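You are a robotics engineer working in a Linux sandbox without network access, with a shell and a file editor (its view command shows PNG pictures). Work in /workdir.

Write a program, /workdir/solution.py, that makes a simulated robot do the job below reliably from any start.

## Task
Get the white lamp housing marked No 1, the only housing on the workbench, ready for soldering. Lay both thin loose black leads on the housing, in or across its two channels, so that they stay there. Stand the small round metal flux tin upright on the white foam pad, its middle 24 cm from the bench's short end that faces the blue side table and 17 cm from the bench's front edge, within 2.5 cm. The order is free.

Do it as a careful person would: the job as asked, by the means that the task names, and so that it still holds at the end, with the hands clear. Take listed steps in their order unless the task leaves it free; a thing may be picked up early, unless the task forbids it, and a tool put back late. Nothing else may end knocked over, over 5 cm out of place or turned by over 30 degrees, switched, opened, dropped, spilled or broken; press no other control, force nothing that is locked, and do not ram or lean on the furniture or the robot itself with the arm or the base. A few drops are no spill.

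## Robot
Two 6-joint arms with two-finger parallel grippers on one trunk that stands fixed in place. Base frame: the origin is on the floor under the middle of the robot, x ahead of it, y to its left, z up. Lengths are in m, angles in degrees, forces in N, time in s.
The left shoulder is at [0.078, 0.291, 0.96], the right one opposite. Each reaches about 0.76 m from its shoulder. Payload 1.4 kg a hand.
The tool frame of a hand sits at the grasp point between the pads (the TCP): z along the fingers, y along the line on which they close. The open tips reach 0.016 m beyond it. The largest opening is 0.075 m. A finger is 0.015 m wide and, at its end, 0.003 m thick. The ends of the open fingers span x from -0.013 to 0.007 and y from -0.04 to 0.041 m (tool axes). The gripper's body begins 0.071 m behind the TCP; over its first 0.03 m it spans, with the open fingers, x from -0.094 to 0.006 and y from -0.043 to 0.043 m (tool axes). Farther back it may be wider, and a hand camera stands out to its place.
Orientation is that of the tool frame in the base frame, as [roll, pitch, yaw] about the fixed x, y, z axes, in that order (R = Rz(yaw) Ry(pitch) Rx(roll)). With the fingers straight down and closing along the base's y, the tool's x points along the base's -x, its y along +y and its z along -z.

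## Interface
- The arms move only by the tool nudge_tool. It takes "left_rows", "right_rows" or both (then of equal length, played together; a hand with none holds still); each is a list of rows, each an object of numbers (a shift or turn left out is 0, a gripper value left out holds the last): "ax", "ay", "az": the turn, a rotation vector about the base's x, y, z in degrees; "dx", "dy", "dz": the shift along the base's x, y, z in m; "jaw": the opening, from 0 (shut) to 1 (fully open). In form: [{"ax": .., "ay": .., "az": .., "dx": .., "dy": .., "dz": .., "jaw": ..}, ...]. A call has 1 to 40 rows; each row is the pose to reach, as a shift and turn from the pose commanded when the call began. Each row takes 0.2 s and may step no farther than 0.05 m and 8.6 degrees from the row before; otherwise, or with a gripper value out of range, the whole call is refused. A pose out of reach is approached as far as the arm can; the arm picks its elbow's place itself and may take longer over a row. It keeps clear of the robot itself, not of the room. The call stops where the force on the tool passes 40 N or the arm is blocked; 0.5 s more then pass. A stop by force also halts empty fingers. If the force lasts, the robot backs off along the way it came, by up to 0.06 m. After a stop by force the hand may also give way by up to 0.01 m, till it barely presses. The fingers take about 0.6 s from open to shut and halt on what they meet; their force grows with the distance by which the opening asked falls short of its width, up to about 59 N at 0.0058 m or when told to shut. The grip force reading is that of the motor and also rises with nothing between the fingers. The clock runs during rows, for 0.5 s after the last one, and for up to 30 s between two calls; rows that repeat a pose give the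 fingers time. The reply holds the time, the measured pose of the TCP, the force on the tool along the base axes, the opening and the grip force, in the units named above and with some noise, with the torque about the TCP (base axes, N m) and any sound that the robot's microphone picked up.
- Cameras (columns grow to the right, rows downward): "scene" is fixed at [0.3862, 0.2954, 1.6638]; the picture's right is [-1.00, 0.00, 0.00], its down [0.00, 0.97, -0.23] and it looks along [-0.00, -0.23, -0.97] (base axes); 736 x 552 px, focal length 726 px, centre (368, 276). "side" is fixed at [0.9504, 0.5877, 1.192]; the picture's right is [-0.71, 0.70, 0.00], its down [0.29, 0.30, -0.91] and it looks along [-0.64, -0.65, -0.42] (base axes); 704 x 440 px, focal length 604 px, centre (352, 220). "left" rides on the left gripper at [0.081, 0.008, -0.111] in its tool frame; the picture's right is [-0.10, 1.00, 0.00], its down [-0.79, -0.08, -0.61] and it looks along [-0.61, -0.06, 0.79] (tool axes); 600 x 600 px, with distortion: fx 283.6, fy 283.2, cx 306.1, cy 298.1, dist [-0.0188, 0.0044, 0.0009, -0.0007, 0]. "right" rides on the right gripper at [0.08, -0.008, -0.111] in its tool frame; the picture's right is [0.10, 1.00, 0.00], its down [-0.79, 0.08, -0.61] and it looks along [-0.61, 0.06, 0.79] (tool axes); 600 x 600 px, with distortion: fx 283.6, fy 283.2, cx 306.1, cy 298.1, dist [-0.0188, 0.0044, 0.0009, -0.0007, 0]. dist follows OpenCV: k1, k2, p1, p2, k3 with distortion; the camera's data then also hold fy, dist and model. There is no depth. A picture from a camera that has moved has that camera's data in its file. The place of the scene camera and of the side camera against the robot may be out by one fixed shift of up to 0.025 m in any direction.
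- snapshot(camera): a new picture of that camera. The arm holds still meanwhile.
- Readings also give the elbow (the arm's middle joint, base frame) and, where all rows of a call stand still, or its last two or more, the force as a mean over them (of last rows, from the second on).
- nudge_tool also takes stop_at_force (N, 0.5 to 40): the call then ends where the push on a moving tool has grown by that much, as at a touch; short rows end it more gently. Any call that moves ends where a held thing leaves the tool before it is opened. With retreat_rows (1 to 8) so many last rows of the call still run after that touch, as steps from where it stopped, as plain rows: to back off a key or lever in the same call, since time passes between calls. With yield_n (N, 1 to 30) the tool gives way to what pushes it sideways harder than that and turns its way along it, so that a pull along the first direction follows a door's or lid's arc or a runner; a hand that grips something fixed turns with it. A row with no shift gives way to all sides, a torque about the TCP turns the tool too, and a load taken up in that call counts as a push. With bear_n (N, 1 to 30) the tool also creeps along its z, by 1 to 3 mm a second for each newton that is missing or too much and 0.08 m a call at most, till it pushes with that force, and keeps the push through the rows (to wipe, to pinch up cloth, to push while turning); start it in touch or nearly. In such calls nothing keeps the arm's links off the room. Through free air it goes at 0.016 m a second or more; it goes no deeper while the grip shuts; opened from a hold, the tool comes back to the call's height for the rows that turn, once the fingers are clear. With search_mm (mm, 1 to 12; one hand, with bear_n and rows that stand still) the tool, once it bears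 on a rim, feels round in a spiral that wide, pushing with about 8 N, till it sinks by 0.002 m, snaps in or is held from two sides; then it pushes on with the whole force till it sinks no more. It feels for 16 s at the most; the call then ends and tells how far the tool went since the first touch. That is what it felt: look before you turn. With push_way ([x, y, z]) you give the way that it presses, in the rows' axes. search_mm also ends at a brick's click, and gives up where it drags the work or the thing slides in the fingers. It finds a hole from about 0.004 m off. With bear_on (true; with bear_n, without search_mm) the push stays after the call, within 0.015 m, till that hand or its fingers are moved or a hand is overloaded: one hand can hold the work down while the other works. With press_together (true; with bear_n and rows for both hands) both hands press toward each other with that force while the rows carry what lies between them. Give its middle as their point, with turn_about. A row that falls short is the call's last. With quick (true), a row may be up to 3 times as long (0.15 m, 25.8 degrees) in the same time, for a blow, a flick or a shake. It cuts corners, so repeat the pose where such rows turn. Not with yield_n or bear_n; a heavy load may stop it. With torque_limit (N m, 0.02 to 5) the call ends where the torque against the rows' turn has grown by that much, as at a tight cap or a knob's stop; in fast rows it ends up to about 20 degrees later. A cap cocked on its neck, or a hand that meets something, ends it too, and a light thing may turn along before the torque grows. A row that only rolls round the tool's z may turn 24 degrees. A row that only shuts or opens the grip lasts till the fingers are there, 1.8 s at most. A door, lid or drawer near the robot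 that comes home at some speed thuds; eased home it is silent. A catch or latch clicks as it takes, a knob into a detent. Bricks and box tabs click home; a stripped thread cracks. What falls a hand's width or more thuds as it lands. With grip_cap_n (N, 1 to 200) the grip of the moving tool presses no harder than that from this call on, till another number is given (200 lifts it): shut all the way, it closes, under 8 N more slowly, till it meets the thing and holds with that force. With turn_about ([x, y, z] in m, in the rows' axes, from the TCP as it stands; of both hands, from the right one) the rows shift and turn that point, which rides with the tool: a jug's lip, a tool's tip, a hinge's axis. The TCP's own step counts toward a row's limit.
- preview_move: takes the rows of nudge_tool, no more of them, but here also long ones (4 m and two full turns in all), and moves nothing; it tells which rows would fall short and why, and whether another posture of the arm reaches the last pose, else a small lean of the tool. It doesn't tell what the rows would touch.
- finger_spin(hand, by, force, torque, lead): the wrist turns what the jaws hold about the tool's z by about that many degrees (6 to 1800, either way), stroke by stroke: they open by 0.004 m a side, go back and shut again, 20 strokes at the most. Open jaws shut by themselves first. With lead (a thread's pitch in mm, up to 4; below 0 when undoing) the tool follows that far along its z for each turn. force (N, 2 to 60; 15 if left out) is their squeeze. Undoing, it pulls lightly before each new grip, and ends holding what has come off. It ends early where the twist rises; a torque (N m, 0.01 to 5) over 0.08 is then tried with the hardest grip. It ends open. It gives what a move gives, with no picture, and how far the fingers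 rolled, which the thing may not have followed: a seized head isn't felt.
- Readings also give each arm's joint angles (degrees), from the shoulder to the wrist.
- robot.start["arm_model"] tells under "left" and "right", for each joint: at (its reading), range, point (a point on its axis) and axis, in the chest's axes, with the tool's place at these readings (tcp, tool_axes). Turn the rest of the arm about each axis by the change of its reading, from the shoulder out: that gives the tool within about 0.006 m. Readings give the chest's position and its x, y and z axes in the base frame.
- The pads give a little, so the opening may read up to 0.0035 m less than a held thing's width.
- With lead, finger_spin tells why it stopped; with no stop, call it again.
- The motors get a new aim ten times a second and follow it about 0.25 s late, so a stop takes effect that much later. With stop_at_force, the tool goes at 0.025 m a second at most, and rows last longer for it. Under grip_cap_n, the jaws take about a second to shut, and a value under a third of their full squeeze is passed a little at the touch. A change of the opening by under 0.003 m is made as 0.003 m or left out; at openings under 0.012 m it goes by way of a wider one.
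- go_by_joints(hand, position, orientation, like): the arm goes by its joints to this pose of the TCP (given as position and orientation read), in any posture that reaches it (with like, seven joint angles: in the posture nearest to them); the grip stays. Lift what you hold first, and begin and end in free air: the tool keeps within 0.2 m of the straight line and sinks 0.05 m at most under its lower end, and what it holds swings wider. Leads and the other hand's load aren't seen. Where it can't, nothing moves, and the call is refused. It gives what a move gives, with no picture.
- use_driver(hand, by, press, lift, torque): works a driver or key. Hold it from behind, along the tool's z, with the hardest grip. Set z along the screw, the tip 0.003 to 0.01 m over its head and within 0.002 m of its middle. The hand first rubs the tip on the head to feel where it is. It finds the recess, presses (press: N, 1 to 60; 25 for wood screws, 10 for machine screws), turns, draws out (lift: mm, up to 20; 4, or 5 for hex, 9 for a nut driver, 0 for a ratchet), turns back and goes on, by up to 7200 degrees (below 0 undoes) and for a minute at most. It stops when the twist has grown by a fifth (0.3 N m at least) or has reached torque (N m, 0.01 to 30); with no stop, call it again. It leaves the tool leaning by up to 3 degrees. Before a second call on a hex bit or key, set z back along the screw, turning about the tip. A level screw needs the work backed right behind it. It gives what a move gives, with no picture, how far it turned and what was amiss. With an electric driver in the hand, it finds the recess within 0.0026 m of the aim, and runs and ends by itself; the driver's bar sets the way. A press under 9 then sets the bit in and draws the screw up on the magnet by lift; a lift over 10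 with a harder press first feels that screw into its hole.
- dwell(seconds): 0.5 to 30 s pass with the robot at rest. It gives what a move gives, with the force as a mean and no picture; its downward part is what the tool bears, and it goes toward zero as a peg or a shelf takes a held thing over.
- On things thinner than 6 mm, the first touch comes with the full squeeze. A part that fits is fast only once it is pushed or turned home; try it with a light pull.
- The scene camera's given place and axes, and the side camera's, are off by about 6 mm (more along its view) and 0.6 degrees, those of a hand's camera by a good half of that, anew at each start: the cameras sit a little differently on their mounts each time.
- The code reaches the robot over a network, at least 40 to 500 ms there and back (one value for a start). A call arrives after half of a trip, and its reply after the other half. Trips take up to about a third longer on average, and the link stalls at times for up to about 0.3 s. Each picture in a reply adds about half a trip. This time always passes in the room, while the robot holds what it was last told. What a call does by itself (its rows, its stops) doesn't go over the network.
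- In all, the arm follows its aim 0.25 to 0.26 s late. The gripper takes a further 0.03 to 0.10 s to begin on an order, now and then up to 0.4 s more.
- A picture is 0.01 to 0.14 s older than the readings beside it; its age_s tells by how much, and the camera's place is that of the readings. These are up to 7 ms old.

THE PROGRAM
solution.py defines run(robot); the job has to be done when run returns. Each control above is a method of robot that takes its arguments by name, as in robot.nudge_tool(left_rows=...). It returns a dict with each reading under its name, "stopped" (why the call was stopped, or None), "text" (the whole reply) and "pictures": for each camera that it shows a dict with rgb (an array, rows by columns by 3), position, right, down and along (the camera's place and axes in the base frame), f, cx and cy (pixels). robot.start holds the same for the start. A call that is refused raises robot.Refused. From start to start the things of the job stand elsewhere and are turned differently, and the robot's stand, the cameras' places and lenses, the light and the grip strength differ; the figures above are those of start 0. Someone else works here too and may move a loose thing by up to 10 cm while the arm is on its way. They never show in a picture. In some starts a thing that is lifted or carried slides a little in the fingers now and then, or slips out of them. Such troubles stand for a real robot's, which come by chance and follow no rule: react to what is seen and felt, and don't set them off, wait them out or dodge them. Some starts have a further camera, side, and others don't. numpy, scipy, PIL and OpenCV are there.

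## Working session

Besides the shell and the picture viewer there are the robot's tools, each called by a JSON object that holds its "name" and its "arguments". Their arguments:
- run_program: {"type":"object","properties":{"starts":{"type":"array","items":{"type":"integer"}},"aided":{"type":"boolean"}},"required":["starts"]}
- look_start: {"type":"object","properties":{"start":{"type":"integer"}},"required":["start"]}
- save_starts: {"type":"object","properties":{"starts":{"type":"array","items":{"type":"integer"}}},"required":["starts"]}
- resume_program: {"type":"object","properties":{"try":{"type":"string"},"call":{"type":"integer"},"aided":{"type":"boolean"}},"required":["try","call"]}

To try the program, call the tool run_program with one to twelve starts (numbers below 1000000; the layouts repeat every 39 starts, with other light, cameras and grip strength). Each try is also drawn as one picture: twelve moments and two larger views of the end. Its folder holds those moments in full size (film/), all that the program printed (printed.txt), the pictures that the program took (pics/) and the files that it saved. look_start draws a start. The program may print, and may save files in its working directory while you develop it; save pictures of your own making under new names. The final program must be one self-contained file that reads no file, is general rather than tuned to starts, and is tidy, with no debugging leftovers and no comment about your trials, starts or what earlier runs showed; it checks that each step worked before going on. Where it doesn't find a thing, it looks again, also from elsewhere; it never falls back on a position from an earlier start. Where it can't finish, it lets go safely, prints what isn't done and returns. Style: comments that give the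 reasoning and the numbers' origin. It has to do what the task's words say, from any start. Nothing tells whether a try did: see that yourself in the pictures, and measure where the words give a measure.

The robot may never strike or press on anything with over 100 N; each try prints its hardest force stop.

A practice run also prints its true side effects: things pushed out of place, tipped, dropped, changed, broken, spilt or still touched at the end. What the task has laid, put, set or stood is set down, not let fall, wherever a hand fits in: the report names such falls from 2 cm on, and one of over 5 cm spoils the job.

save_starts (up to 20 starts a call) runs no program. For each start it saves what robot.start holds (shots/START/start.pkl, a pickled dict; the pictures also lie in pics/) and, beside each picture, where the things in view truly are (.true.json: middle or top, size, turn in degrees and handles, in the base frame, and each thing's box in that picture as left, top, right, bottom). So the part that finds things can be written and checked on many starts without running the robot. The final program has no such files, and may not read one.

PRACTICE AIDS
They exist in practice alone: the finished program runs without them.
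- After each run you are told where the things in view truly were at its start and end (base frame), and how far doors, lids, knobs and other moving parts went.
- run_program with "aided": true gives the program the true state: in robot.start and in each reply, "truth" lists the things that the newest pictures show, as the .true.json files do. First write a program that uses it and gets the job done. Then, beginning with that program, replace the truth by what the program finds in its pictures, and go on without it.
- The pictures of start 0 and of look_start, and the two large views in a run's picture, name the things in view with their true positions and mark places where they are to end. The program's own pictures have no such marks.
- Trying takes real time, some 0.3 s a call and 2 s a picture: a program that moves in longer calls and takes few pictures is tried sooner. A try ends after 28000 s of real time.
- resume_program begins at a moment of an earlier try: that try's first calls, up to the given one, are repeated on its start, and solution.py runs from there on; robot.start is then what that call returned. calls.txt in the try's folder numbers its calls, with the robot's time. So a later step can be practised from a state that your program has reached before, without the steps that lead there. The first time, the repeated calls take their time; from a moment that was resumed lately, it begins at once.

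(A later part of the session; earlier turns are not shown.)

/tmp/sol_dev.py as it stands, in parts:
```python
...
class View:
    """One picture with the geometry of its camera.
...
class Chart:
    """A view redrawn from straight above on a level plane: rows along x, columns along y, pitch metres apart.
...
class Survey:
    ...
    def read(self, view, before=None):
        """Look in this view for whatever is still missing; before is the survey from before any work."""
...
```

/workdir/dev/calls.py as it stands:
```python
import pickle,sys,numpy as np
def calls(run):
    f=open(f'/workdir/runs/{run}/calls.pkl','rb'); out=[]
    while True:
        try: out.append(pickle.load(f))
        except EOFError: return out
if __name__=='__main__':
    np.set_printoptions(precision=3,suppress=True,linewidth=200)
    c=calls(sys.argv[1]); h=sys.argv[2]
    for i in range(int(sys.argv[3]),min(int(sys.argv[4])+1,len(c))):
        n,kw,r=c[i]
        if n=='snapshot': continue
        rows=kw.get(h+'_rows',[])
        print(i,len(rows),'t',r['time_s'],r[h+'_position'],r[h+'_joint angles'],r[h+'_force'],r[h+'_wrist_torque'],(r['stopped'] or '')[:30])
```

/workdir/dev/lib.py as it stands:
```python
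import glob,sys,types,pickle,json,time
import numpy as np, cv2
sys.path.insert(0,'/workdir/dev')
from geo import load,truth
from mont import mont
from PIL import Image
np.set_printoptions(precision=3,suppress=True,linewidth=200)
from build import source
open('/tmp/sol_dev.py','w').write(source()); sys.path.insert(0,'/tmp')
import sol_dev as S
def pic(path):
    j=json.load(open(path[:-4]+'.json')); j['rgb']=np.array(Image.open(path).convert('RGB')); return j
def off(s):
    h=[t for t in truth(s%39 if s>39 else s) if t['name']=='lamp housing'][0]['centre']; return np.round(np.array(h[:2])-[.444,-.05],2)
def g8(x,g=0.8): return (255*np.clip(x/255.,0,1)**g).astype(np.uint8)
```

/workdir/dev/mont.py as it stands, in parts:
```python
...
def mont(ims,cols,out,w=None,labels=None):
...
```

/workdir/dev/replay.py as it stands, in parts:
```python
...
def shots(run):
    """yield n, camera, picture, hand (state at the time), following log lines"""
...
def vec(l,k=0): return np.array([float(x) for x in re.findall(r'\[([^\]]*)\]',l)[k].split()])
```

{"name": "run_program", "arguments": {"starts": [337,338,340,341,346,347,351,354]}}

```text
start 337: the program ran to its end; ended at 174 s after 101 calls; force stops 0; side effects: none; picture: runs/035_start337/film.png
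truly, at the start (base frame, m): connector lead middle [0.508, 0.171, 0.767], turned 25.0 degrees; lamp housing middle [0.394, 0.0, 0.786], turned -88.0 degrees; connector lead middle [0.472, 0.231, 0.764], turned 151.0 degrees; flux tin middle [0.532, -0.059, 0.783], turned -70.0 degrees; white foam pad top [0.51, 0.26, 0.762], turned -90.0 degrees; led strip middle [0.393, -0.18, 0.761], turned -90.0 degrees; led strip middle [0.442, -0.146, 0.761], turned 87.0 degrees; led strip middle [0.428, -0.172, 0.762], turned -91.0 degrees; led strip middle [0.437, -0.167, 0.766], turned -90.0 degrees; led strip middle [0.402, -0.21, 0.763], turned 94.0 degrees; led strip middle [0.411, -0.211, 0.764], turned -88.0 degrees; led strip middle [0.428, -0.198, 0.766], turned -90.0 degrees; led strip middle [0.453, -0.172, 0.763], turned 89.0 degrees; led strip middle [0.466, -0.169, 0.761], turned -90.0 degrees; led strip middle [0.468, -0.181, 0.765], turned 106.0 degrees; led strip middle [0.476, -0.166, 0.763], turned -92.0 degrees
truly, at the end (base frame, m): connector lead middle [0.384, 0.02, 0.809], turned 41.0 degrees; lamp housing middle [0.394, 0.0, 0.786], turned -88.0 degrees; connector lead middle [0.394, -0.01, 0.811], turned -169.0 degrees; flux tin middle [0.513, 0.211, 0.773], turned -74.0 degrees; white foam pad top [0.51, 0.26, 0.762], turned -90.0 degrees; board offcut middle [0.399, -0.401, 0.761], turned 173.0 degrees; board offcut middle [0.431, -0.437, 0.761], turned -124.0 degrees; board offcut middle [0.422, -0.419, 0.761], turned -96.0 degrees; led strip panel middle [0.486, -0.536, 0.761], turned -95.0 degrees; tip thermometer middle [0.455, -0.695, 0.775], turned -90.0 degrees; insulation scrap middle [0.442, -0.388, 0.761], turned -122.0 degrees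; insulation scrap middle [0.395, -0.33, 0.761], turned -178.0 degrees; insulation scrap middle [0.416, -0.317, 0.761], turned -170.0 degrees; board offcut middle [0.423, -0.323, 0.761], turned -176.0 degrees; wire stripper handle middle [0.447, -0.339, 0.765], turned to -0.0 degrees (shut 38.0, open 0.0); insulation scrap middle [0.432, -0.312, 0.761], turned -83.0 degrees
truly, parts that move: wire stripper handle turns from 38 (shut) to 0 (open) degrees: -0 at the start, -0 to -0 on the way, -0 at the end; housing carton front flap turns from 0 (shut) to 130 (open) degrees: -0 at the start, -0 to -0 on the way, -0 at the end
Setback: forced drop tin 0.21
Done: both leads lie on the housing and the tin stands at its place.

start 338: the program ran to its end; ended at 280 s after 158 calls; force stops 0; side effects: none; picture: runs/035_start338/film.png
truly, at the start (base frame, m): connector lead middle [0.598, 0.121, 0.767], turned -74.0 degrees; lamp housing middle [0.444, -0.05, 0.786], turned -88.0 degrees; connector lead middle [0.543, 0.265, 0.764], turned 143.0 degrees; flux tin middle [0.582, -0.109, 0.783], turned -70.0 degrees; white foam pad top [0.56, 0.21, 0.762], turned -90.0 degrees; led strip middle [0.443, -0.23, 0.761], turned -90.0 degrees; led strip middle [0.492, -0.196, 0.761], turned 87.0 degrees; led strip middle [0.478, -0.222, 0.762], turned -91.0 degrees; led strip middle [0.487, -0.217, 0.766], turned -90.0 degrees; soldering iron plug middle [0.459, 0.2, 0.665], turned -90.0 degrees; led strip middle [0.452, -0.26, 0.763], turned 94.0 degrees; led strip middle [0.461, -0.261, 0.764], turned -88.0 degrees; led strip middle [0.478, -0.248, 0.766], turned -90.0 degrees; led strip middle [0.503, -0.222, 0.763], turned 89.0 degrees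; led strip middle [0.516, -0.219, 0.761], turned -90.0 degrees; led strip middle [0.518, -0.231, 0.765], turned 106.0 degrees
truly, at the end (base frame, m): connector lead middle [0.431, -0.071, 0.808], turned 28.0 degrees; lamp housing middle [0.443, -0.054, 0.786], turned -87.0 degrees; connector lead middle [0.438, -0.044, 0.811], turned 173.0 degrees; flux tin middle [0.569, 0.165, 0.773], turned -58.0 degrees; white foam pad top [0.56, 0.21, 0.762], turned -90.0 degrees; board offcut middle [0.449, -0.451, 0.761], turned 173.0 degrees; board offcut middle [0.472, -0.469, 0.761], turned -96.0 degrees; board offcut middle [0.481, -0.487, 0.761], turned -124.0 degrees; board offcut middle [0.473, -0.373, 0.761], turned -176.0 degrees; wire stripper handle middle [0.497, -0.389, 0.765], turned to -0.0 degrees (shut 38.0, open 0.0); insulation scrap middle [0.459, -0.338, 0.761], turned -107.0 degrees; insulation scrap middle [0.474, -0.353, 0.761], turned -92.0 degrees; led strip panel middle [0.536, -0.586, 0.761], turned -95.0 degrees; insulation scrap middle [0.478, -0.346, 0.761], turned -70.0 degrees; tip thermometer middle [0.505, -0.745, 0.775], turned -90.0 degrees; insulation scrap middle [0.508, -0.354, 0.761], turned -39.0 degrees
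truly, parts that move: wire stripper handle turns from 38 (shut) to 0 (open) degrees: -0 at the start, -0 to -0 on the way, -0 at the end; housing carton front flap turns from 0 (shut) to 130 (open) degrees: -0 at the start, -0 to -0 on the way, -0 at the end
Setback: forced drop tin 0.46
Setback: the lead is held too near its end
Done: both leads lie on the housing and the tin stands at its place.

start 340: the program ran to its end; ended at 402 s after 147 calls; force stops 0; side effects: flux tin tipped; flux tin was dropped, not set down; flux tin was let fall 9 cm into its place; picture: runs/035_start340/film.png
truly, at the start (base frame, m): connector lead middle [0.504, 0.106, 0.767], turned 156.0 degrees; lamp housing middle [0.444, -0.05, 0.786], turned -88.0 degrees; connector lead middle [0.635, 0.182, 0.766], turned -130.0 degrees; flux tin middle [0.582, -0.109, 0.783], turned -70.0 degrees; white foam pad top [0.56, 0.21, 0.762], turned -90.0 degrees; led strip middle [0.443, -0.23, 0.761], turned -90.0 degrees; led strip middle [0.492, -0.196, 0.761], turned 87.0 degrees; led strip middle [0.478, -0.222, 0.762], turned -91.0 degrees; led strip middle [0.487, -0.217, 0.766], turned -90.0 degrees; led strip middle [0.452, -0.26, 0.763], turned 94.0 degrees; led strip middle [0.478, -0.248, 0.766], turned -90.0 degrees; led strip middle [0.461, -0.261, 0.764], turned -88.0 degrees; led strip middle [0.503, -0.221, 0.763], turned 89.0 degrees; led strip middle [0.516, -0.219, 0.761], turned -90.0 degrees; led strip middle [0.526, -0.216, 0.763], turned -92.0 degrees; led strip middle [0.518, -0.231, 0.765], turned 106.0 degrees
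truly, at the end (base frame, m): connector lead middle [0.43, -0.026, 0.815], turned -151.0 degrees; lamp housing middle [0.444, -0.05, 0.786], turned -88.0 degrees; connector lead middle [0.44, -0.05, 0.81], turned -166.0 degrees; flux tin middle [0.522, 0.025, 0.773], turned 167.0 degrees; white foam pad top [0.56, 0.21, 0.762], turned -90.0 degrees; board offcut middle [0.449, -0.451, 0.761], turned 173.0 degrees; board offcut middle [0.472, -0.469, 0.761], turned -96.0 degrees; board offcut middle [0.481, -0.487, 0.761], turned -124.0 degrees; board offcut middle [0.473, -0.373, 0.761], turned -176.0 degrees; wire stripper handle middle [0.497, -0.389, 0.765], turned to -0.0 degrees (shut 38.0, open 0.0); insulation scrap middle [0.459, -0.338, 0.761], turned -107.0 degrees; insulation scrap middle [0.478, -0.346, 0.761], turned -70.0 degrees; led strip panel middle [0.536, -0.586, 0.761], turned -95.0 degrees; tip thermometer middle [0.505, -0.745, 0.775], turned -90.0 degrees; led strip middle [0.452, -0.26, 0.763], turned 94.0 degrees; led strip middle [0.461, -0.261, 0.764], turned -88.0 degrees
truly, parts that move: wire stripper handle turns from 38 (shut) to 0 (open) degrees: -0 at the start, -0 to -0 on the way, -0 at the end; housing carton front flap turns from 0 (shut) to 130 (open) degrees: -0 at the start, -0 to -0 on the way, -0 at the end
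Setback: forced drop tin 0.47
Setback: the tin isn't where it was
Setback: the tin isn't where it was
Setback: the tin isn't where it was
Setback: the tin isn't where it was
Setback: the tin isn't where it was
Setback: the tin isn't where it was
Not done: the tin isn't seen at its place on the pad

start 341: the program ran to its end; ended at 183 s after 105 calls; force stops 0; side effects: none; picture: runs/035_start341/film.png
truly, at the start (base frame, m): connector lead middle [0.513, 0.117, 0.767], turned -168.0 degrees; lamp housing middle [0.444, 0.0, 0.786], turned -88.0 degrees; connector lead middle [0.505, 0.179, 0.764], turned -163.0 degrees; flux tin middle [0.582, -0.059, 0.783], turned -70.0 degrees; white foam pad top [0.56, 0.26, 0.762], turned -90.0 degrees; led strip middle [0.443, -0.18, 0.761], turned -90.0 degrees; led strip middle [0.478, -0.172, 0.762], turned -91.0 degrees; led strip middle [0.487, -0.167, 0.766], turned -90.0 degrees; led strip middle [0.452, -0.21, 0.763], turned 94.0 degrees; led strip middle [0.492, -0.146, 0.761], turned 87.0 degrees; led strip middle [0.461, -0.211, 0.764], turned -88.0 degrees; led strip middle [0.478, -0.198, 0.766], turned -90.0 degrees; led strip middle [0.503, -0.171, 0.763], turned 89.0 degrees; led strip middle [0.516, -0.169, 0.761], turned -90.0 degrees; led strip middle [0.518, -0.181, 0.765], turned 106.0 degrees; led strip middle [0.526, -0.166, 0.763], turned -92.0 degrees
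truly, at the end (base frame, m): connector lead middle [0.441, -0.01, 0.814], turned -129.0 degrees; lamp housing middle [0.44, 0.001, 0.786], turned -85.0 degrees; connector lead middle [0.425, 0.029, 0.81], turned -173.0 degrees; flux tin middle [0.563, 0.208, 0.773], turned -49.0 degrees; white foam pad top [0.56, 0.26, 0.762], turned -90.0 degrees; board offcut middle [0.449, -0.401, 0.761], turned 173.0 degrees; board offcut middle [0.472, -0.419, 0.761], turned -96.0 degrees; board offcut middle [0.481, -0.437, 0.761], turned -124.0 degrees; tip thermometer middle [0.505, -0.695, 0.775], turned -90.0 degrees; insulation scrap middle [0.492, -0.388, 0.761], turned -122.0 degrees; led strip panel middle [0.536, -0.536, 0.761], turned -95.0 degrees; insulation scrap middle [0.466, -0.317, 0.761], turned -170.0 degrees; board offcut middle [0.473, -0.323, 0.761], turned -176.0 degrees; wire stripper handle middle [0.497, -0.339, 0.765], turned to -0.0 degrees (shut 38.0, open 0.0); insulation scrap middle [0.482, -0.312, 0.761], turned -83.0 degrees; insulation scrap middle [0.474, -0.303, 0.761], turned -92.0 degrees
truly, parts that move: wire stripper handle turns from 38 (shut) to 0 (open) degrees: -0 at the start, -0 to -0 on the way, -0 at the end
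Setback: forced drop tin 0.40
Done: both leads lie on the housing and the tin stands at its place.

start 346: the program ran to its end; ended at 298 s after 140 calls; force stops 0; side effects: none; picture: runs/035_start346/film.png
truly, at the start (base frame, m): connector lead middle [0.536, 0.103, 0.767], turned 3.0 degrees; lamp housing middle [0.494, -0.05, 0.786], turned -88.0 degrees; connector lead middle [0.606, 0.231, 0.764], turned -172.0 degrees; flux tin middle [0.632, -0.109, 0.783], turned -70.0 degrees; white foam pad top [0.61, 0.21, 0.762], turned -90.0 degrees; led strip middle [0.493, -0.23, 0.761], turned -90.0 degrees; led strip middle [0.502, -0.26, 0.763], turned 94.0 degrees; led strip middle [0.528, -0.222, 0.762], turned -91.0 degrees; led strip middle [0.511, -0.261, 0.764], turned -88.0 degrees; led strip middle [0.537, -0.217, 0.766], turned -90.0 degrees; led strip middle [0.542, -0.196, 0.761], turned 87.0 degrees; led strip middle [0.528, -0.248, 0.766], turned -90.0 degrees; led strip middle [0.553, -0.221, 0.763], turned 89.0 degrees; led strip middle [0.566, -0.219, 0.761], turned -90.0 degrees; led strip middle [0.568, -0.231, 0.765], turned 106.0 degrees; led strip middle [0.576, -0.216, 0.763], turned -92.0 degrees
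truly, at the end (base frame, m): connector lead middle [0.476, -0.036, 0.814], turned -156.0 degrees; lamp housing middle [0.491, -0.049, 0.786], turned -87.0 degrees; connector lead middle [0.485, -0.071, 0.81], turned 174.0 degrees; flux tin middle [0.618, 0.162, 0.773], turned -123.0 degrees; white foam pad top [0.61, 0.21, 0.762], turned -90.0 degrees; board offcut middle [0.499, -0.451, 0.761], turned 173.0 degrees; board offcut middle [0.522, -0.469, 0.761], turned -96.0 degrees; board offcut middle [0.531, -0.487, 0.761], turned -124.0 degrees; board offcut middle [0.523, -0.373, 0.761], turned -176.0 degrees; insulation scrap middle [0.509, -0.338, 0.761], turned -107.0 degrees; wire stripper handle middle [0.547, -0.389, 0.765], turned to -0.0 degrees (shut 38.0, open 0.0); insulation scrap middle [0.528, -0.346, 0.761], turned -70.0 degrees; led strip panel middle [0.586, -0.586, 0.761], turned -95.0 degrees
truly, parts that move: wire stripper handle turns from 38 (shut) to 0 (open) degrees: -0 at the start, -0 to -0 on the way, -0 at the end; housing carton front flap turns from 0 (shut) to 130 (open) degrees: -0 at the start, -0 to -0 on the way, -0 at the end
Setback: forced drop tin 0.49
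Setback: the fingers didn't close on the tin's wall
Done: both leads lie on the housing and the tin stands at its place.

start 347: the program ran to its end; ended at 440 s after 209 calls; force stops 0; side effects: none; picture: runs/035_start347/film.png
truly, at the start (base frame, m): connector lead middle [0.631, 0.063, 0.769], turned -1.0 degrees; lamp housing middle [0.494, -0.1, 0.786], turned -88.0 degrees; connector lead middle [0.627, 0.206, 0.764], turned 134.0 degrees; flux tin middle [0.632, -0.159, 0.783], turned -70.0 degrees; white foam pad top [0.61, 0.16, 0.762], turned -90.0 degrees; led strip middle [0.493, -0.28, 0.761], turned -90.0 degrees; led strip middle [0.542, -0.246, 0.761], turned 87.0 degrees; led strip middle [0.528, -0.272, 0.762], turned -91.0 degrees; led strip middle [0.537, -0.267, 0.766], turned -90.0 degrees; led strip middle [0.502, -0.31, 0.763], turned 94.0 degrees; led strip middle [0.511, -0.311, 0.764], turned -88.0 degrees; led strip middle [0.528, -0.298, 0.766], turned -90.0 degrees; led strip middle [0.552, -0.272, 0.763], turned 89.0 degrees; soldering iron plug middle [0.509, 0.15, 0.665], turned -90.0 degrees; led strip middle [0.566, -0.269, 0.761], turned -90.0 degrees; led strip middle [0.568, -0.281, 0.765], turned 106.0 degrees
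truly, at the end (base frame, m): connector lead middle [0.483, -0.07, 0.81], turned 9.0 degrees; lamp housing middle [0.485, -0.091, 0.786], turned -93.0 degrees; connector lead middle [0.516, -0.089, 0.799], turned 170.0 degrees; flux tin middle [0.615, 0.11, 0.773], turned -95.0 degrees; white foam pad top [0.61, 0.16, 0.762], turned -90.0 degrees; board offcut middle [0.499, -0.501, 0.761], turned 173.0 degrees; board offcut middle [0.522, -0.519, 0.761], turned -96.0 degrees; board offcut middle [0.531, -0.537, 0.761], turned -124.0 degrees; board offcut middle [0.523, -0.423, 0.761], turned -176.0 degrees; wire stripper handle middle [0.547, -0.439, 0.765], turned to -0.0 degrees (shut 38.0, open 0.0); led strip middle [0.502, -0.31, 0.763], turned 94.0 degrees; led strip middle [0.511, -0.311, 0.764], turned -88.0 degrees; led strip middle [0.493, -0.28, 0.761], turned -90.0 degrees
truly, parts that move: wire stripper handle turns from 38 (shut) to 0 (open) degrees: -0 at the start, -0 to -0 on the way, -0 at the end; housing carton front flap turns from 0 (shut) to 130 (open) degrees: -0 at the start, -0 to -0 on the way, -0 at the end
Setback: the lead is held too near its end
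Setback: forced drop tin 0.37
Setback: the fingers didn't close on a lead
Setback: the lead isn't where it was
Setback: the lead isn't where it was
Setback: the lead isn't where it was
Setback: the fingers didn't close on a lead
Setback: the tin isn't where it was
Setback: the tin isn't where it was
Done: both leads lie on the housing and the tin stands at its place.

start 351: the program ran to its end; ended at 278 s after 129 calls; force stops 0; side effects: none; picture: runs/035_start351/film.png
truly, at the start (base frame, m): connector lead middle [0.565, 0.125, 0.767], turned 47.0 degrees; lamp housing middle [0.444, -0.05, 0.786], turned -88.0 degrees; connector lead middle [0.558, 0.222, 0.764], turned -4.0 degrees; flux tin middle [0.582, -0.109, 0.783], turned -70.0 degrees; white foam pad top [0.56, 0.21, 0.762], turned -90.0 degrees; led strip middle [0.443, -0.23, 0.761], turned -90.0 degrees; led strip middle [0.492, -0.196, 0.761], turned 87.0 degrees; led strip middle [0.478, -0.222, 0.762], turned -91.0 degrees; led strip middle [0.487, -0.217, 0.766], turned -90.0 degrees; led strip middle [0.452, -0.26, 0.763], turned 94.0 degrees; led strip middle [0.478, -0.248, 0.766], turned -90.0 degrees; led strip middle [0.461, -0.261, 0.764], turned -88.0 degrees; led strip middle [0.503, -0.221, 0.763], turned 89.0 degrees; led strip middle [0.516, -0.219, 0.761], turned -90.0 degrees; led strip middle [0.526, -0.216, 0.763], turned -92.0 degrees; led strip middle [0.518, -0.231, 0.765], turned 106.0 degrees
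truly, at the end (base frame, m): connector lead middle [0.41, -0.023, 0.809], turned 27.0 degrees; lamp housing middle [0.427, -0.058, 0.786], turned -76.0 degrees; connector lead middle [0.44, -0.087, 0.81], turned 6.0 degrees; flux tin middle [0.555, 0.163, 0.773], turned -120.0 degrees; white foam pad top [0.56, 0.21, 0.762], turned -90.0 degrees; board offcut middle [0.449, -0.451, 0.761], turned 173.0 degrees; board offcut middle [0.472, -0.469, 0.761], turned -96.0 degrees; board offcut middle [0.481, -0.487, 0.761], turned -124.0 degrees; board offcut middle [0.473, -0.373, 0.761], turned -176.0 degrees; wire stripper handle middle [0.497, -0.389, 0.765], turned to -0.0 degrees (shut 38.0, open 0.0); insulation scrap middle [0.459, -0.338, 0.761], turned -107.0 degrees; led strip panel middle [0.536, -0.586, 0.761], turned -95.0 degrees; insulation scrap middle [0.478, -0.346, 0.761], turned -70.0 degrees; tip thermometer middle [0.505, -0.745, 0.775], turned -90.0 degrees; led strip middle [0.452, -0.26, 0.763], turned 94.0 degrees
truly, parts that move: wire stripper handle turns from 38 (shut) to 0 (open) degrees: -0 at the start, -0 to -0 on the way, -0 at the end; housing carton front flap turns from 0 (shut) to 130 (open) degrees: -0 at the start, -0 to -0 on the way, -0 at the end
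Setback: forced drop tin 0.40
Setback: the fingers didn't close on the tin's wall
Setback: the fingers didn't close on the tin's wall
Done: both leads lie on the housing and the tin stands at its place.

start 354: the program ran to its end; ended at 180 s after 100 calls; force stops 0; side effects: none; picture: runs/035_start354/film.png
truly, at the start (base frame, m): connector lead middle [0.515, 0.073, 0.767], turned 11.0 degrees; lamp housing middle [0.444, -0.05, 0.786], turned -88.0 degrees; connector lead middle [0.497, 0.178, 0.764], turned 150.0 degrees; flux tin middle [0.582, -0.109, 0.783], turned -70.0 degrees; white foam pad top [0.56, 0.21, 0.762], turned -90.0 degrees; led strip middle [0.443, -0.23, 0.761], turned -90.0 degrees; led strip middle [0.492, -0.196, 0.761], turned 87.0 degrees; led strip middle [0.478, -0.222, 0.762], turned -91.0 degrees; led strip middle [0.487, -0.217, 0.766], turned -90.0 degrees; led strip middle [0.452, -0.26, 0.763], turned 94.0 degrees; led strip middle [0.478, -0.248, 0.766], turned -90.0 degrees; led strip middle [0.461, -0.261, 0.764], turned -88.0 degrees; led strip middle [0.503, -0.222, 0.763], turned 89.0 degrees; led strip middle [0.516, -0.219, 0.761], turned -90.0 degrees; led strip middle [0.526, -0.216, 0.763], turned -92.0 degrees; led strip middle [0.518, -0.231, 0.765], turned 106.0 degrees
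truly, at the end (base frame, m): connector lead middle [0.431, -0.033, 0.81], turned 33.0 degrees; lamp housing middle [0.444, -0.05, 0.786], turned -88.0 degrees; connector lead middle [0.436, -0.061, 0.81], turned -171.0 degrees; flux tin middle [0.568, 0.168, 0.773], turned -83.0 degrees; white foam pad top [0.56, 0.21, 0.762], turned -90.0 degrees; board offcut middle [0.449, -0.451, 0.761], turned 173.0 degrees; board offcut middle [0.472, -0.469, 0.761], turned -96.0 degrees; board offcut middle [0.481, -0.487, 0.761], turned -124.0 degrees; board offcut middle [0.473, -0.373, 0.761], turned -176.0 degrees; wire stripper handle middle [0.497, -0.389, 0.765], turned to -0.0 degrees (shut 38.0, open 0.0); insulation scrap middle [0.459, -0.338, 0.761], turned -107.0 degrees; led strip panel middle [0.536, -0.586, 0.761], turned -95.0 degrees; insulation scrap middle [0.474, -0.353, 0.761], turned -92.0 degrees; insulation scrap middle [0.478, -0.346, 0.761], turned -70.0 degrees; tip thermometer middle [0.505, -0.745, 0.775], turned -90.0 degrees; insulation scrap middle [0.508, -0.354, 0.761], turned -39.0 degrees
truly, parts that move: wire stripper handle turns from 38 (shut) to 0 (open) degrees: -0 at the start, -0 to -0 on the way, -0 at the end
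Setback: forced drop tin 0.39
Done: both leads lie on the housing and the tin stands at its place.
```

```bash
cd /workdir/dev; cat > seqs.py <<'EOF'
# usage: seqs.py RUN.. : the scene pictures of the surveys round the housing, in order
from replay import *
ims=[];lab=[]
for run in sys.argv[1:]:
    L=open(f'/workdir/runs/{run}/log.txt').read().splitlines(); sh=vec([l for l in L if l.startswith('shift')][0]); h=vec([l for l in L if l.startswith('survey housing')][0])
    n0=next((int(L[j].split()[0][1:]) for i,l in enumerate(L) if l.startswith(('FORCED','SETBACK')) and ('DROP' in l or 'slipped' in l) for j in range(i,0,-1) if L[j].startswith('      #')),0)
    sc=[(n,g) for n,cam,g,_,l in shots(run) if cam=='scene']; k=max(i for i,(n,g) in enumerate(sc) if n<n0); last=None
    for n,g in sc[k:]:
        c=S.Chart(S.View(g(),sh),0.80,[h[:2]+[-0.09,-0.11],h[:2]+[0.19,0.17]],0.0008).rgb[::-1,::-1]
        if last is None or (np.abs(cv2.GaussianBlur(c-last,(0,0),1.5)).max(2)>25).sum()>60: ims.append(Image.fromarray(g8(c,0.7))); lab.append(f'{run[9:]} #{n}')
        last=c
mont(ims,5,'/workdir/view/a.png',w=350,labels=lab)
EOF
python3 seqs.py 035_start340 035_start347 035_start338 035_start351
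```

```text
(no output)
```

View /workdir/view/a.png

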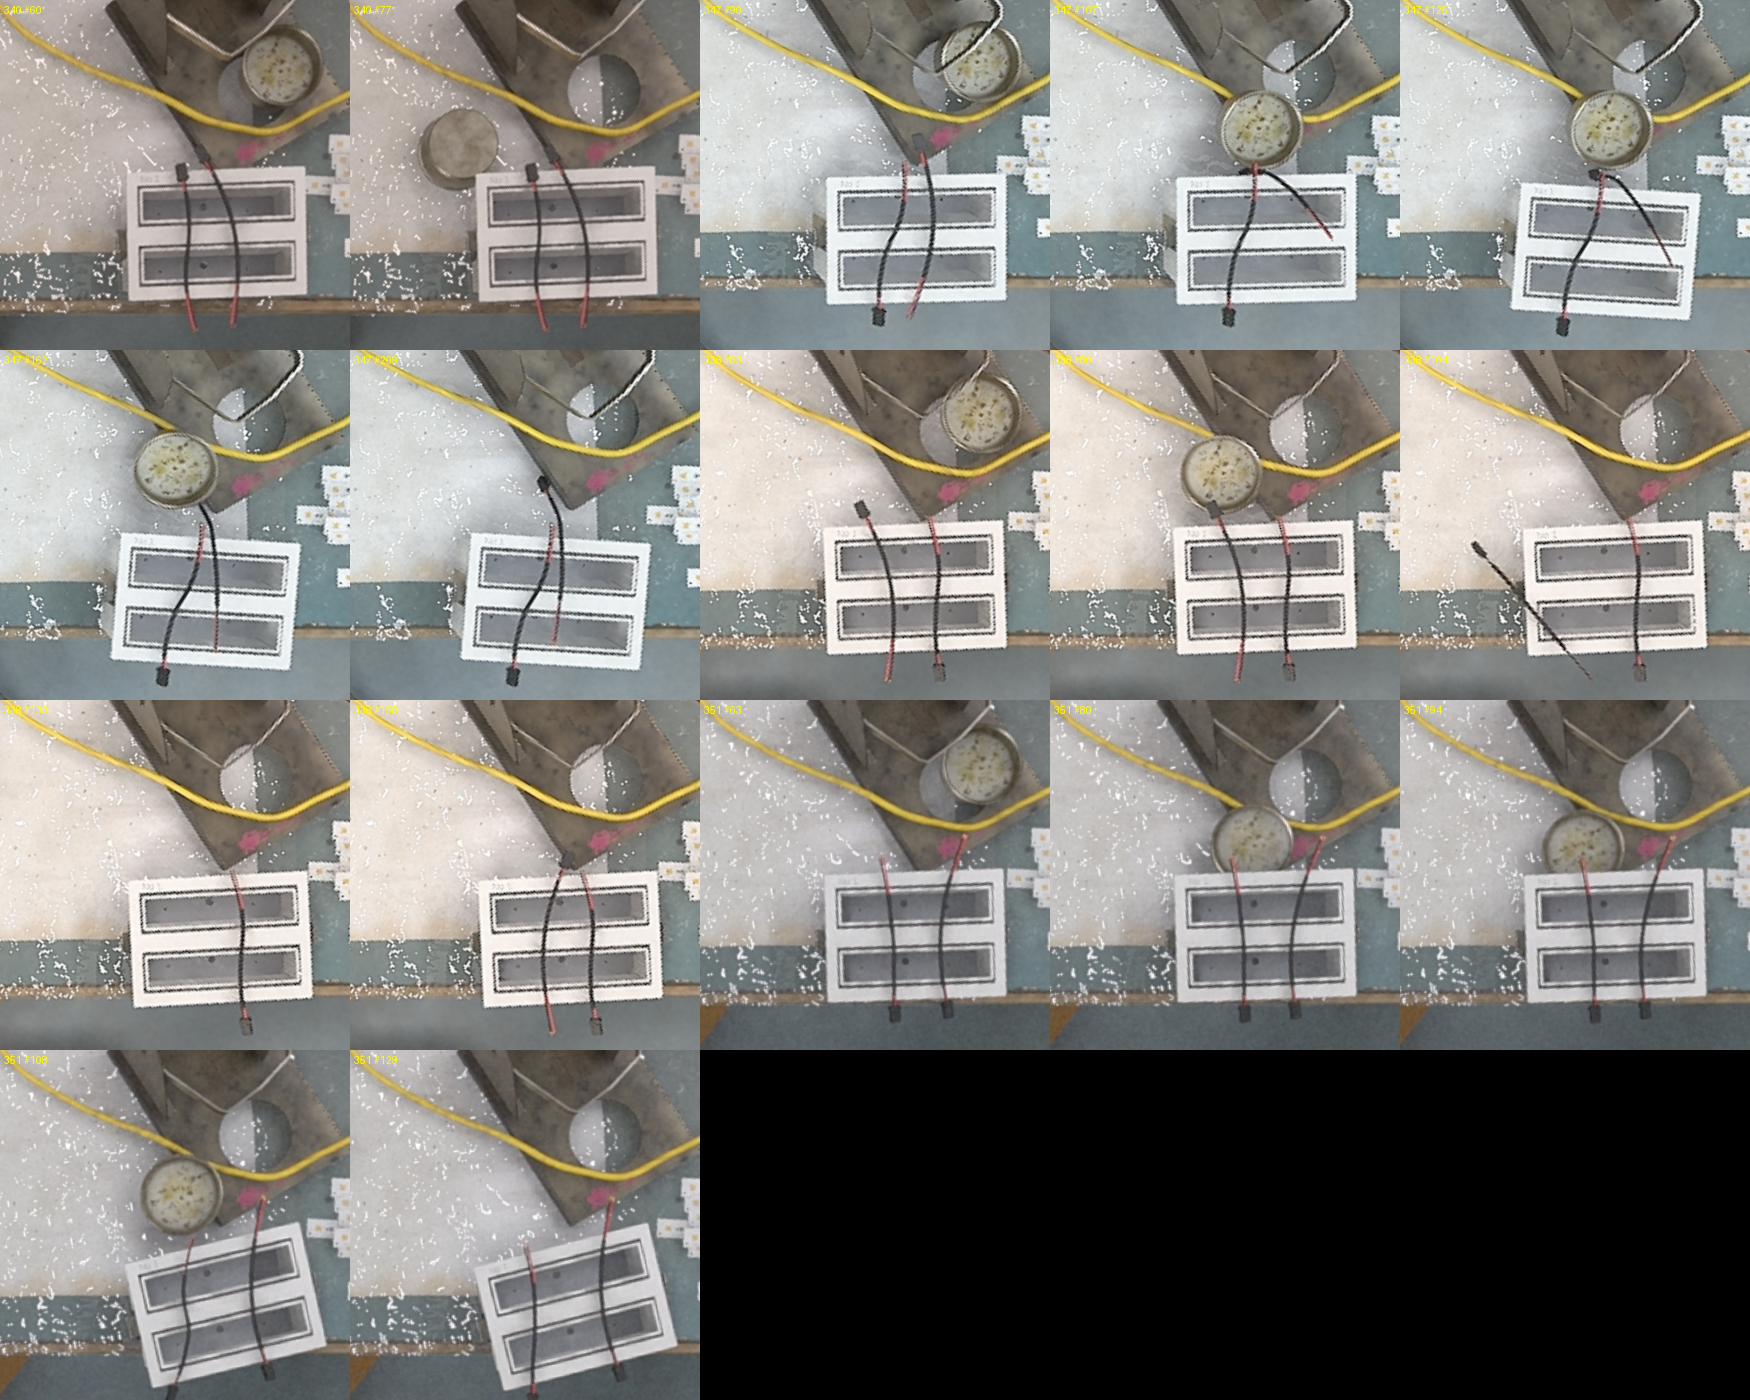

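```bash
cd /workdir; ls; ls src dev; wc -l src/*.py; cat src/y_debug.py
```

```text
dev
pics
runs
shots
solution.py
src
src_v1
src_v2
src_v3
src_v4
src_v5
src_v6
src_v7
src_v8
start0
view
dev:
_m.py
allshots.py
astdiff.py
ba.pkl
ba.py
brief.py
build.py
cable.py
cal.pkl
calls.py
corridor.py
creep.py
dense.py
ends.py
exphead.py
exphead2.py
fallb.py
first.pkl
fl.py
geo.py
grip.py
kin.py
lg.sh
lib.py
mont.py
moved.py
near.py
o1.txt
o2.txt
orth.py
ov.py
plan.py
plans.sh
red.py
replan.py
replay.py
resurvey.py
search.py
seq.py
seqs.py
sfm.py
shifts.pkl
show.py
slips.py
stand.py
stand2.py
stand3.py
sub.py
summ.py
t1.py
t2.py
t3.py
t4.py
t5.py
tinfit.py
tinfit0.py
tinhid.py
tinov.py
tinre.py
tinshow.py
tintest.py
tinviews.pkl
tracks.pkl
warm.py
zoom.py

src:
a_base.py
b_see.py
c_leads.py
d_tin.py
e_arm.py
f_plan.py
g_job.py
y_debug.py
  219 src/a_base.py
  175 src/b_see.py
  133 src/c_leads.py
   94 src/d_tin.py
  278 src/e_arm.py
  278 src/f_plan.py
  456 src/g_job.py
   54 src/y_debug.py
 1687 total


class Debug:
    f=None; peeks=False; blind=False
    def __call__(s,*a):
        def fm(x):
            if isinstance(x,(float,np.floating)): return f'{x:.4g}'
            if isinstance(x,np.ndarray): return '['+' '.join(f'{v:.4f}'.rstrip('0') for v in x.ravel())+']'
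            if isinstance(x,list): return '('+', '.join(map(fm,x))+')'
            return str(x)
        if s.f: print(*map(fm,a),file=s.f,flush=True)
    def yl(s,R): return int(round(bearing(-R[:,0]+R[:,2]))),int(round(np.degrees(np.arccos(-R[2,2]))))
    def moved(s,hand,aim,r): s(f'      #{s.n} t{r["time_s"]:.0f}',hand.name[0],hand.tip,'aim',(aim-hand.tip).round(3),'F',np.round(r[hand.name+'_force']),'op',hand.opening,r['stopped'] or '')
    line=None; drops={'tin':[(0.2,0.5)]}
    def draw(s,view,tag):
        if not s.f or s.line is None: return
        im=np.uint8(255*(view.rgb/255)**0.7*(1-0.3*view.hidden.clip(0,1)[...,None]))
        for p in view.project(s.line[::2]): cv2.circle(im,tuple(np.int32(p.round())),1,(0,255,0),-1)
        cv2.imwrite(f'o_{s.n:03d}_{tag}.jpg',im[:420,:,::-1]); s.line=None
    def drop(s,hand,kind,tip,R,obstacles):
        if not s.drops.get(kind): return
        lo,hi=s.drops[kind].pop(0)
        if hi==0: return
        share=np.random.default_rng(int(abs(hand.tip[0])*1e7)).uniform(lo,hi)
        rec=[]; hand.follow=lambda path,jaw=None: rec.append(path); go(hand,tip,R,obstacles,in_lane=kind=='tin'); del hand.follow
        hand.follow(rec[0][:max(1,int(share*len(rec[0])))])
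        s('FORCED DROP',kind,share,hand.tip); hand.load=None; hand.grip(0.025); raise Setback('forced drop %s %.2f'%(kind,share))
    def level(s,hand,t,r,obstacles):
        pts=np.vstack([hand_points(hand.opening),hand.load]); zs=np.arange(0.80,0.95,0.01)
        g=obstacles.gap(pts,at_height(np.tile(t,(len(zs),1)),zs),np.tile(r,(len(zs),1,1)))
        bad=np.flatnonzero(g<0.018); return zs[min(bad[-1]+1,len(zs)-1)] if len(bad) else zs[0]
    def peek(s,hand):
        if s.peeks: hand.robot.snapshot(camera=hand.name)
    def begin(s,robot):
        import pickle
        s.f=open('log.txt','w'); s.n=0; rec=open('calls.pkl','wb')
        first=dict(robot.start)
        if first['time_s']>1:  # resumed
            s('resumed with',list(first),list(first['pictures']))
            r=robot.nudge_tool(left_rows=[{'jaw':1.0}],right_rows=[{'jaw':1.0}])
            pics={c:robot.snapshot(camera=c)['pictures'][c] for c in ('left','right')}
            first={**first,**r,'pictures':pics}
        def slim(r): return {**r,'pictures':{c:{k:v for k,v in p.items() if k!='rgb'} for c,p in r['pictures'].items()}}
        pickle.dump(('start',{},slim(first)),rec); seen={}
        class Proxy:
            start=first; Refused=robot.Refused
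            def __getattr__(p,name):
                def call(**kw):
                    s.n+=1; r=getattr(robot,name)(**kw); pickle.dump((name,kw,slim(r)),rec); rec.flush()
                    if name=='snapshot': s(f'    pic #{s.n}',kw['camera'])
                    return r
                return call
        return Proxy()
D=Debug()
```

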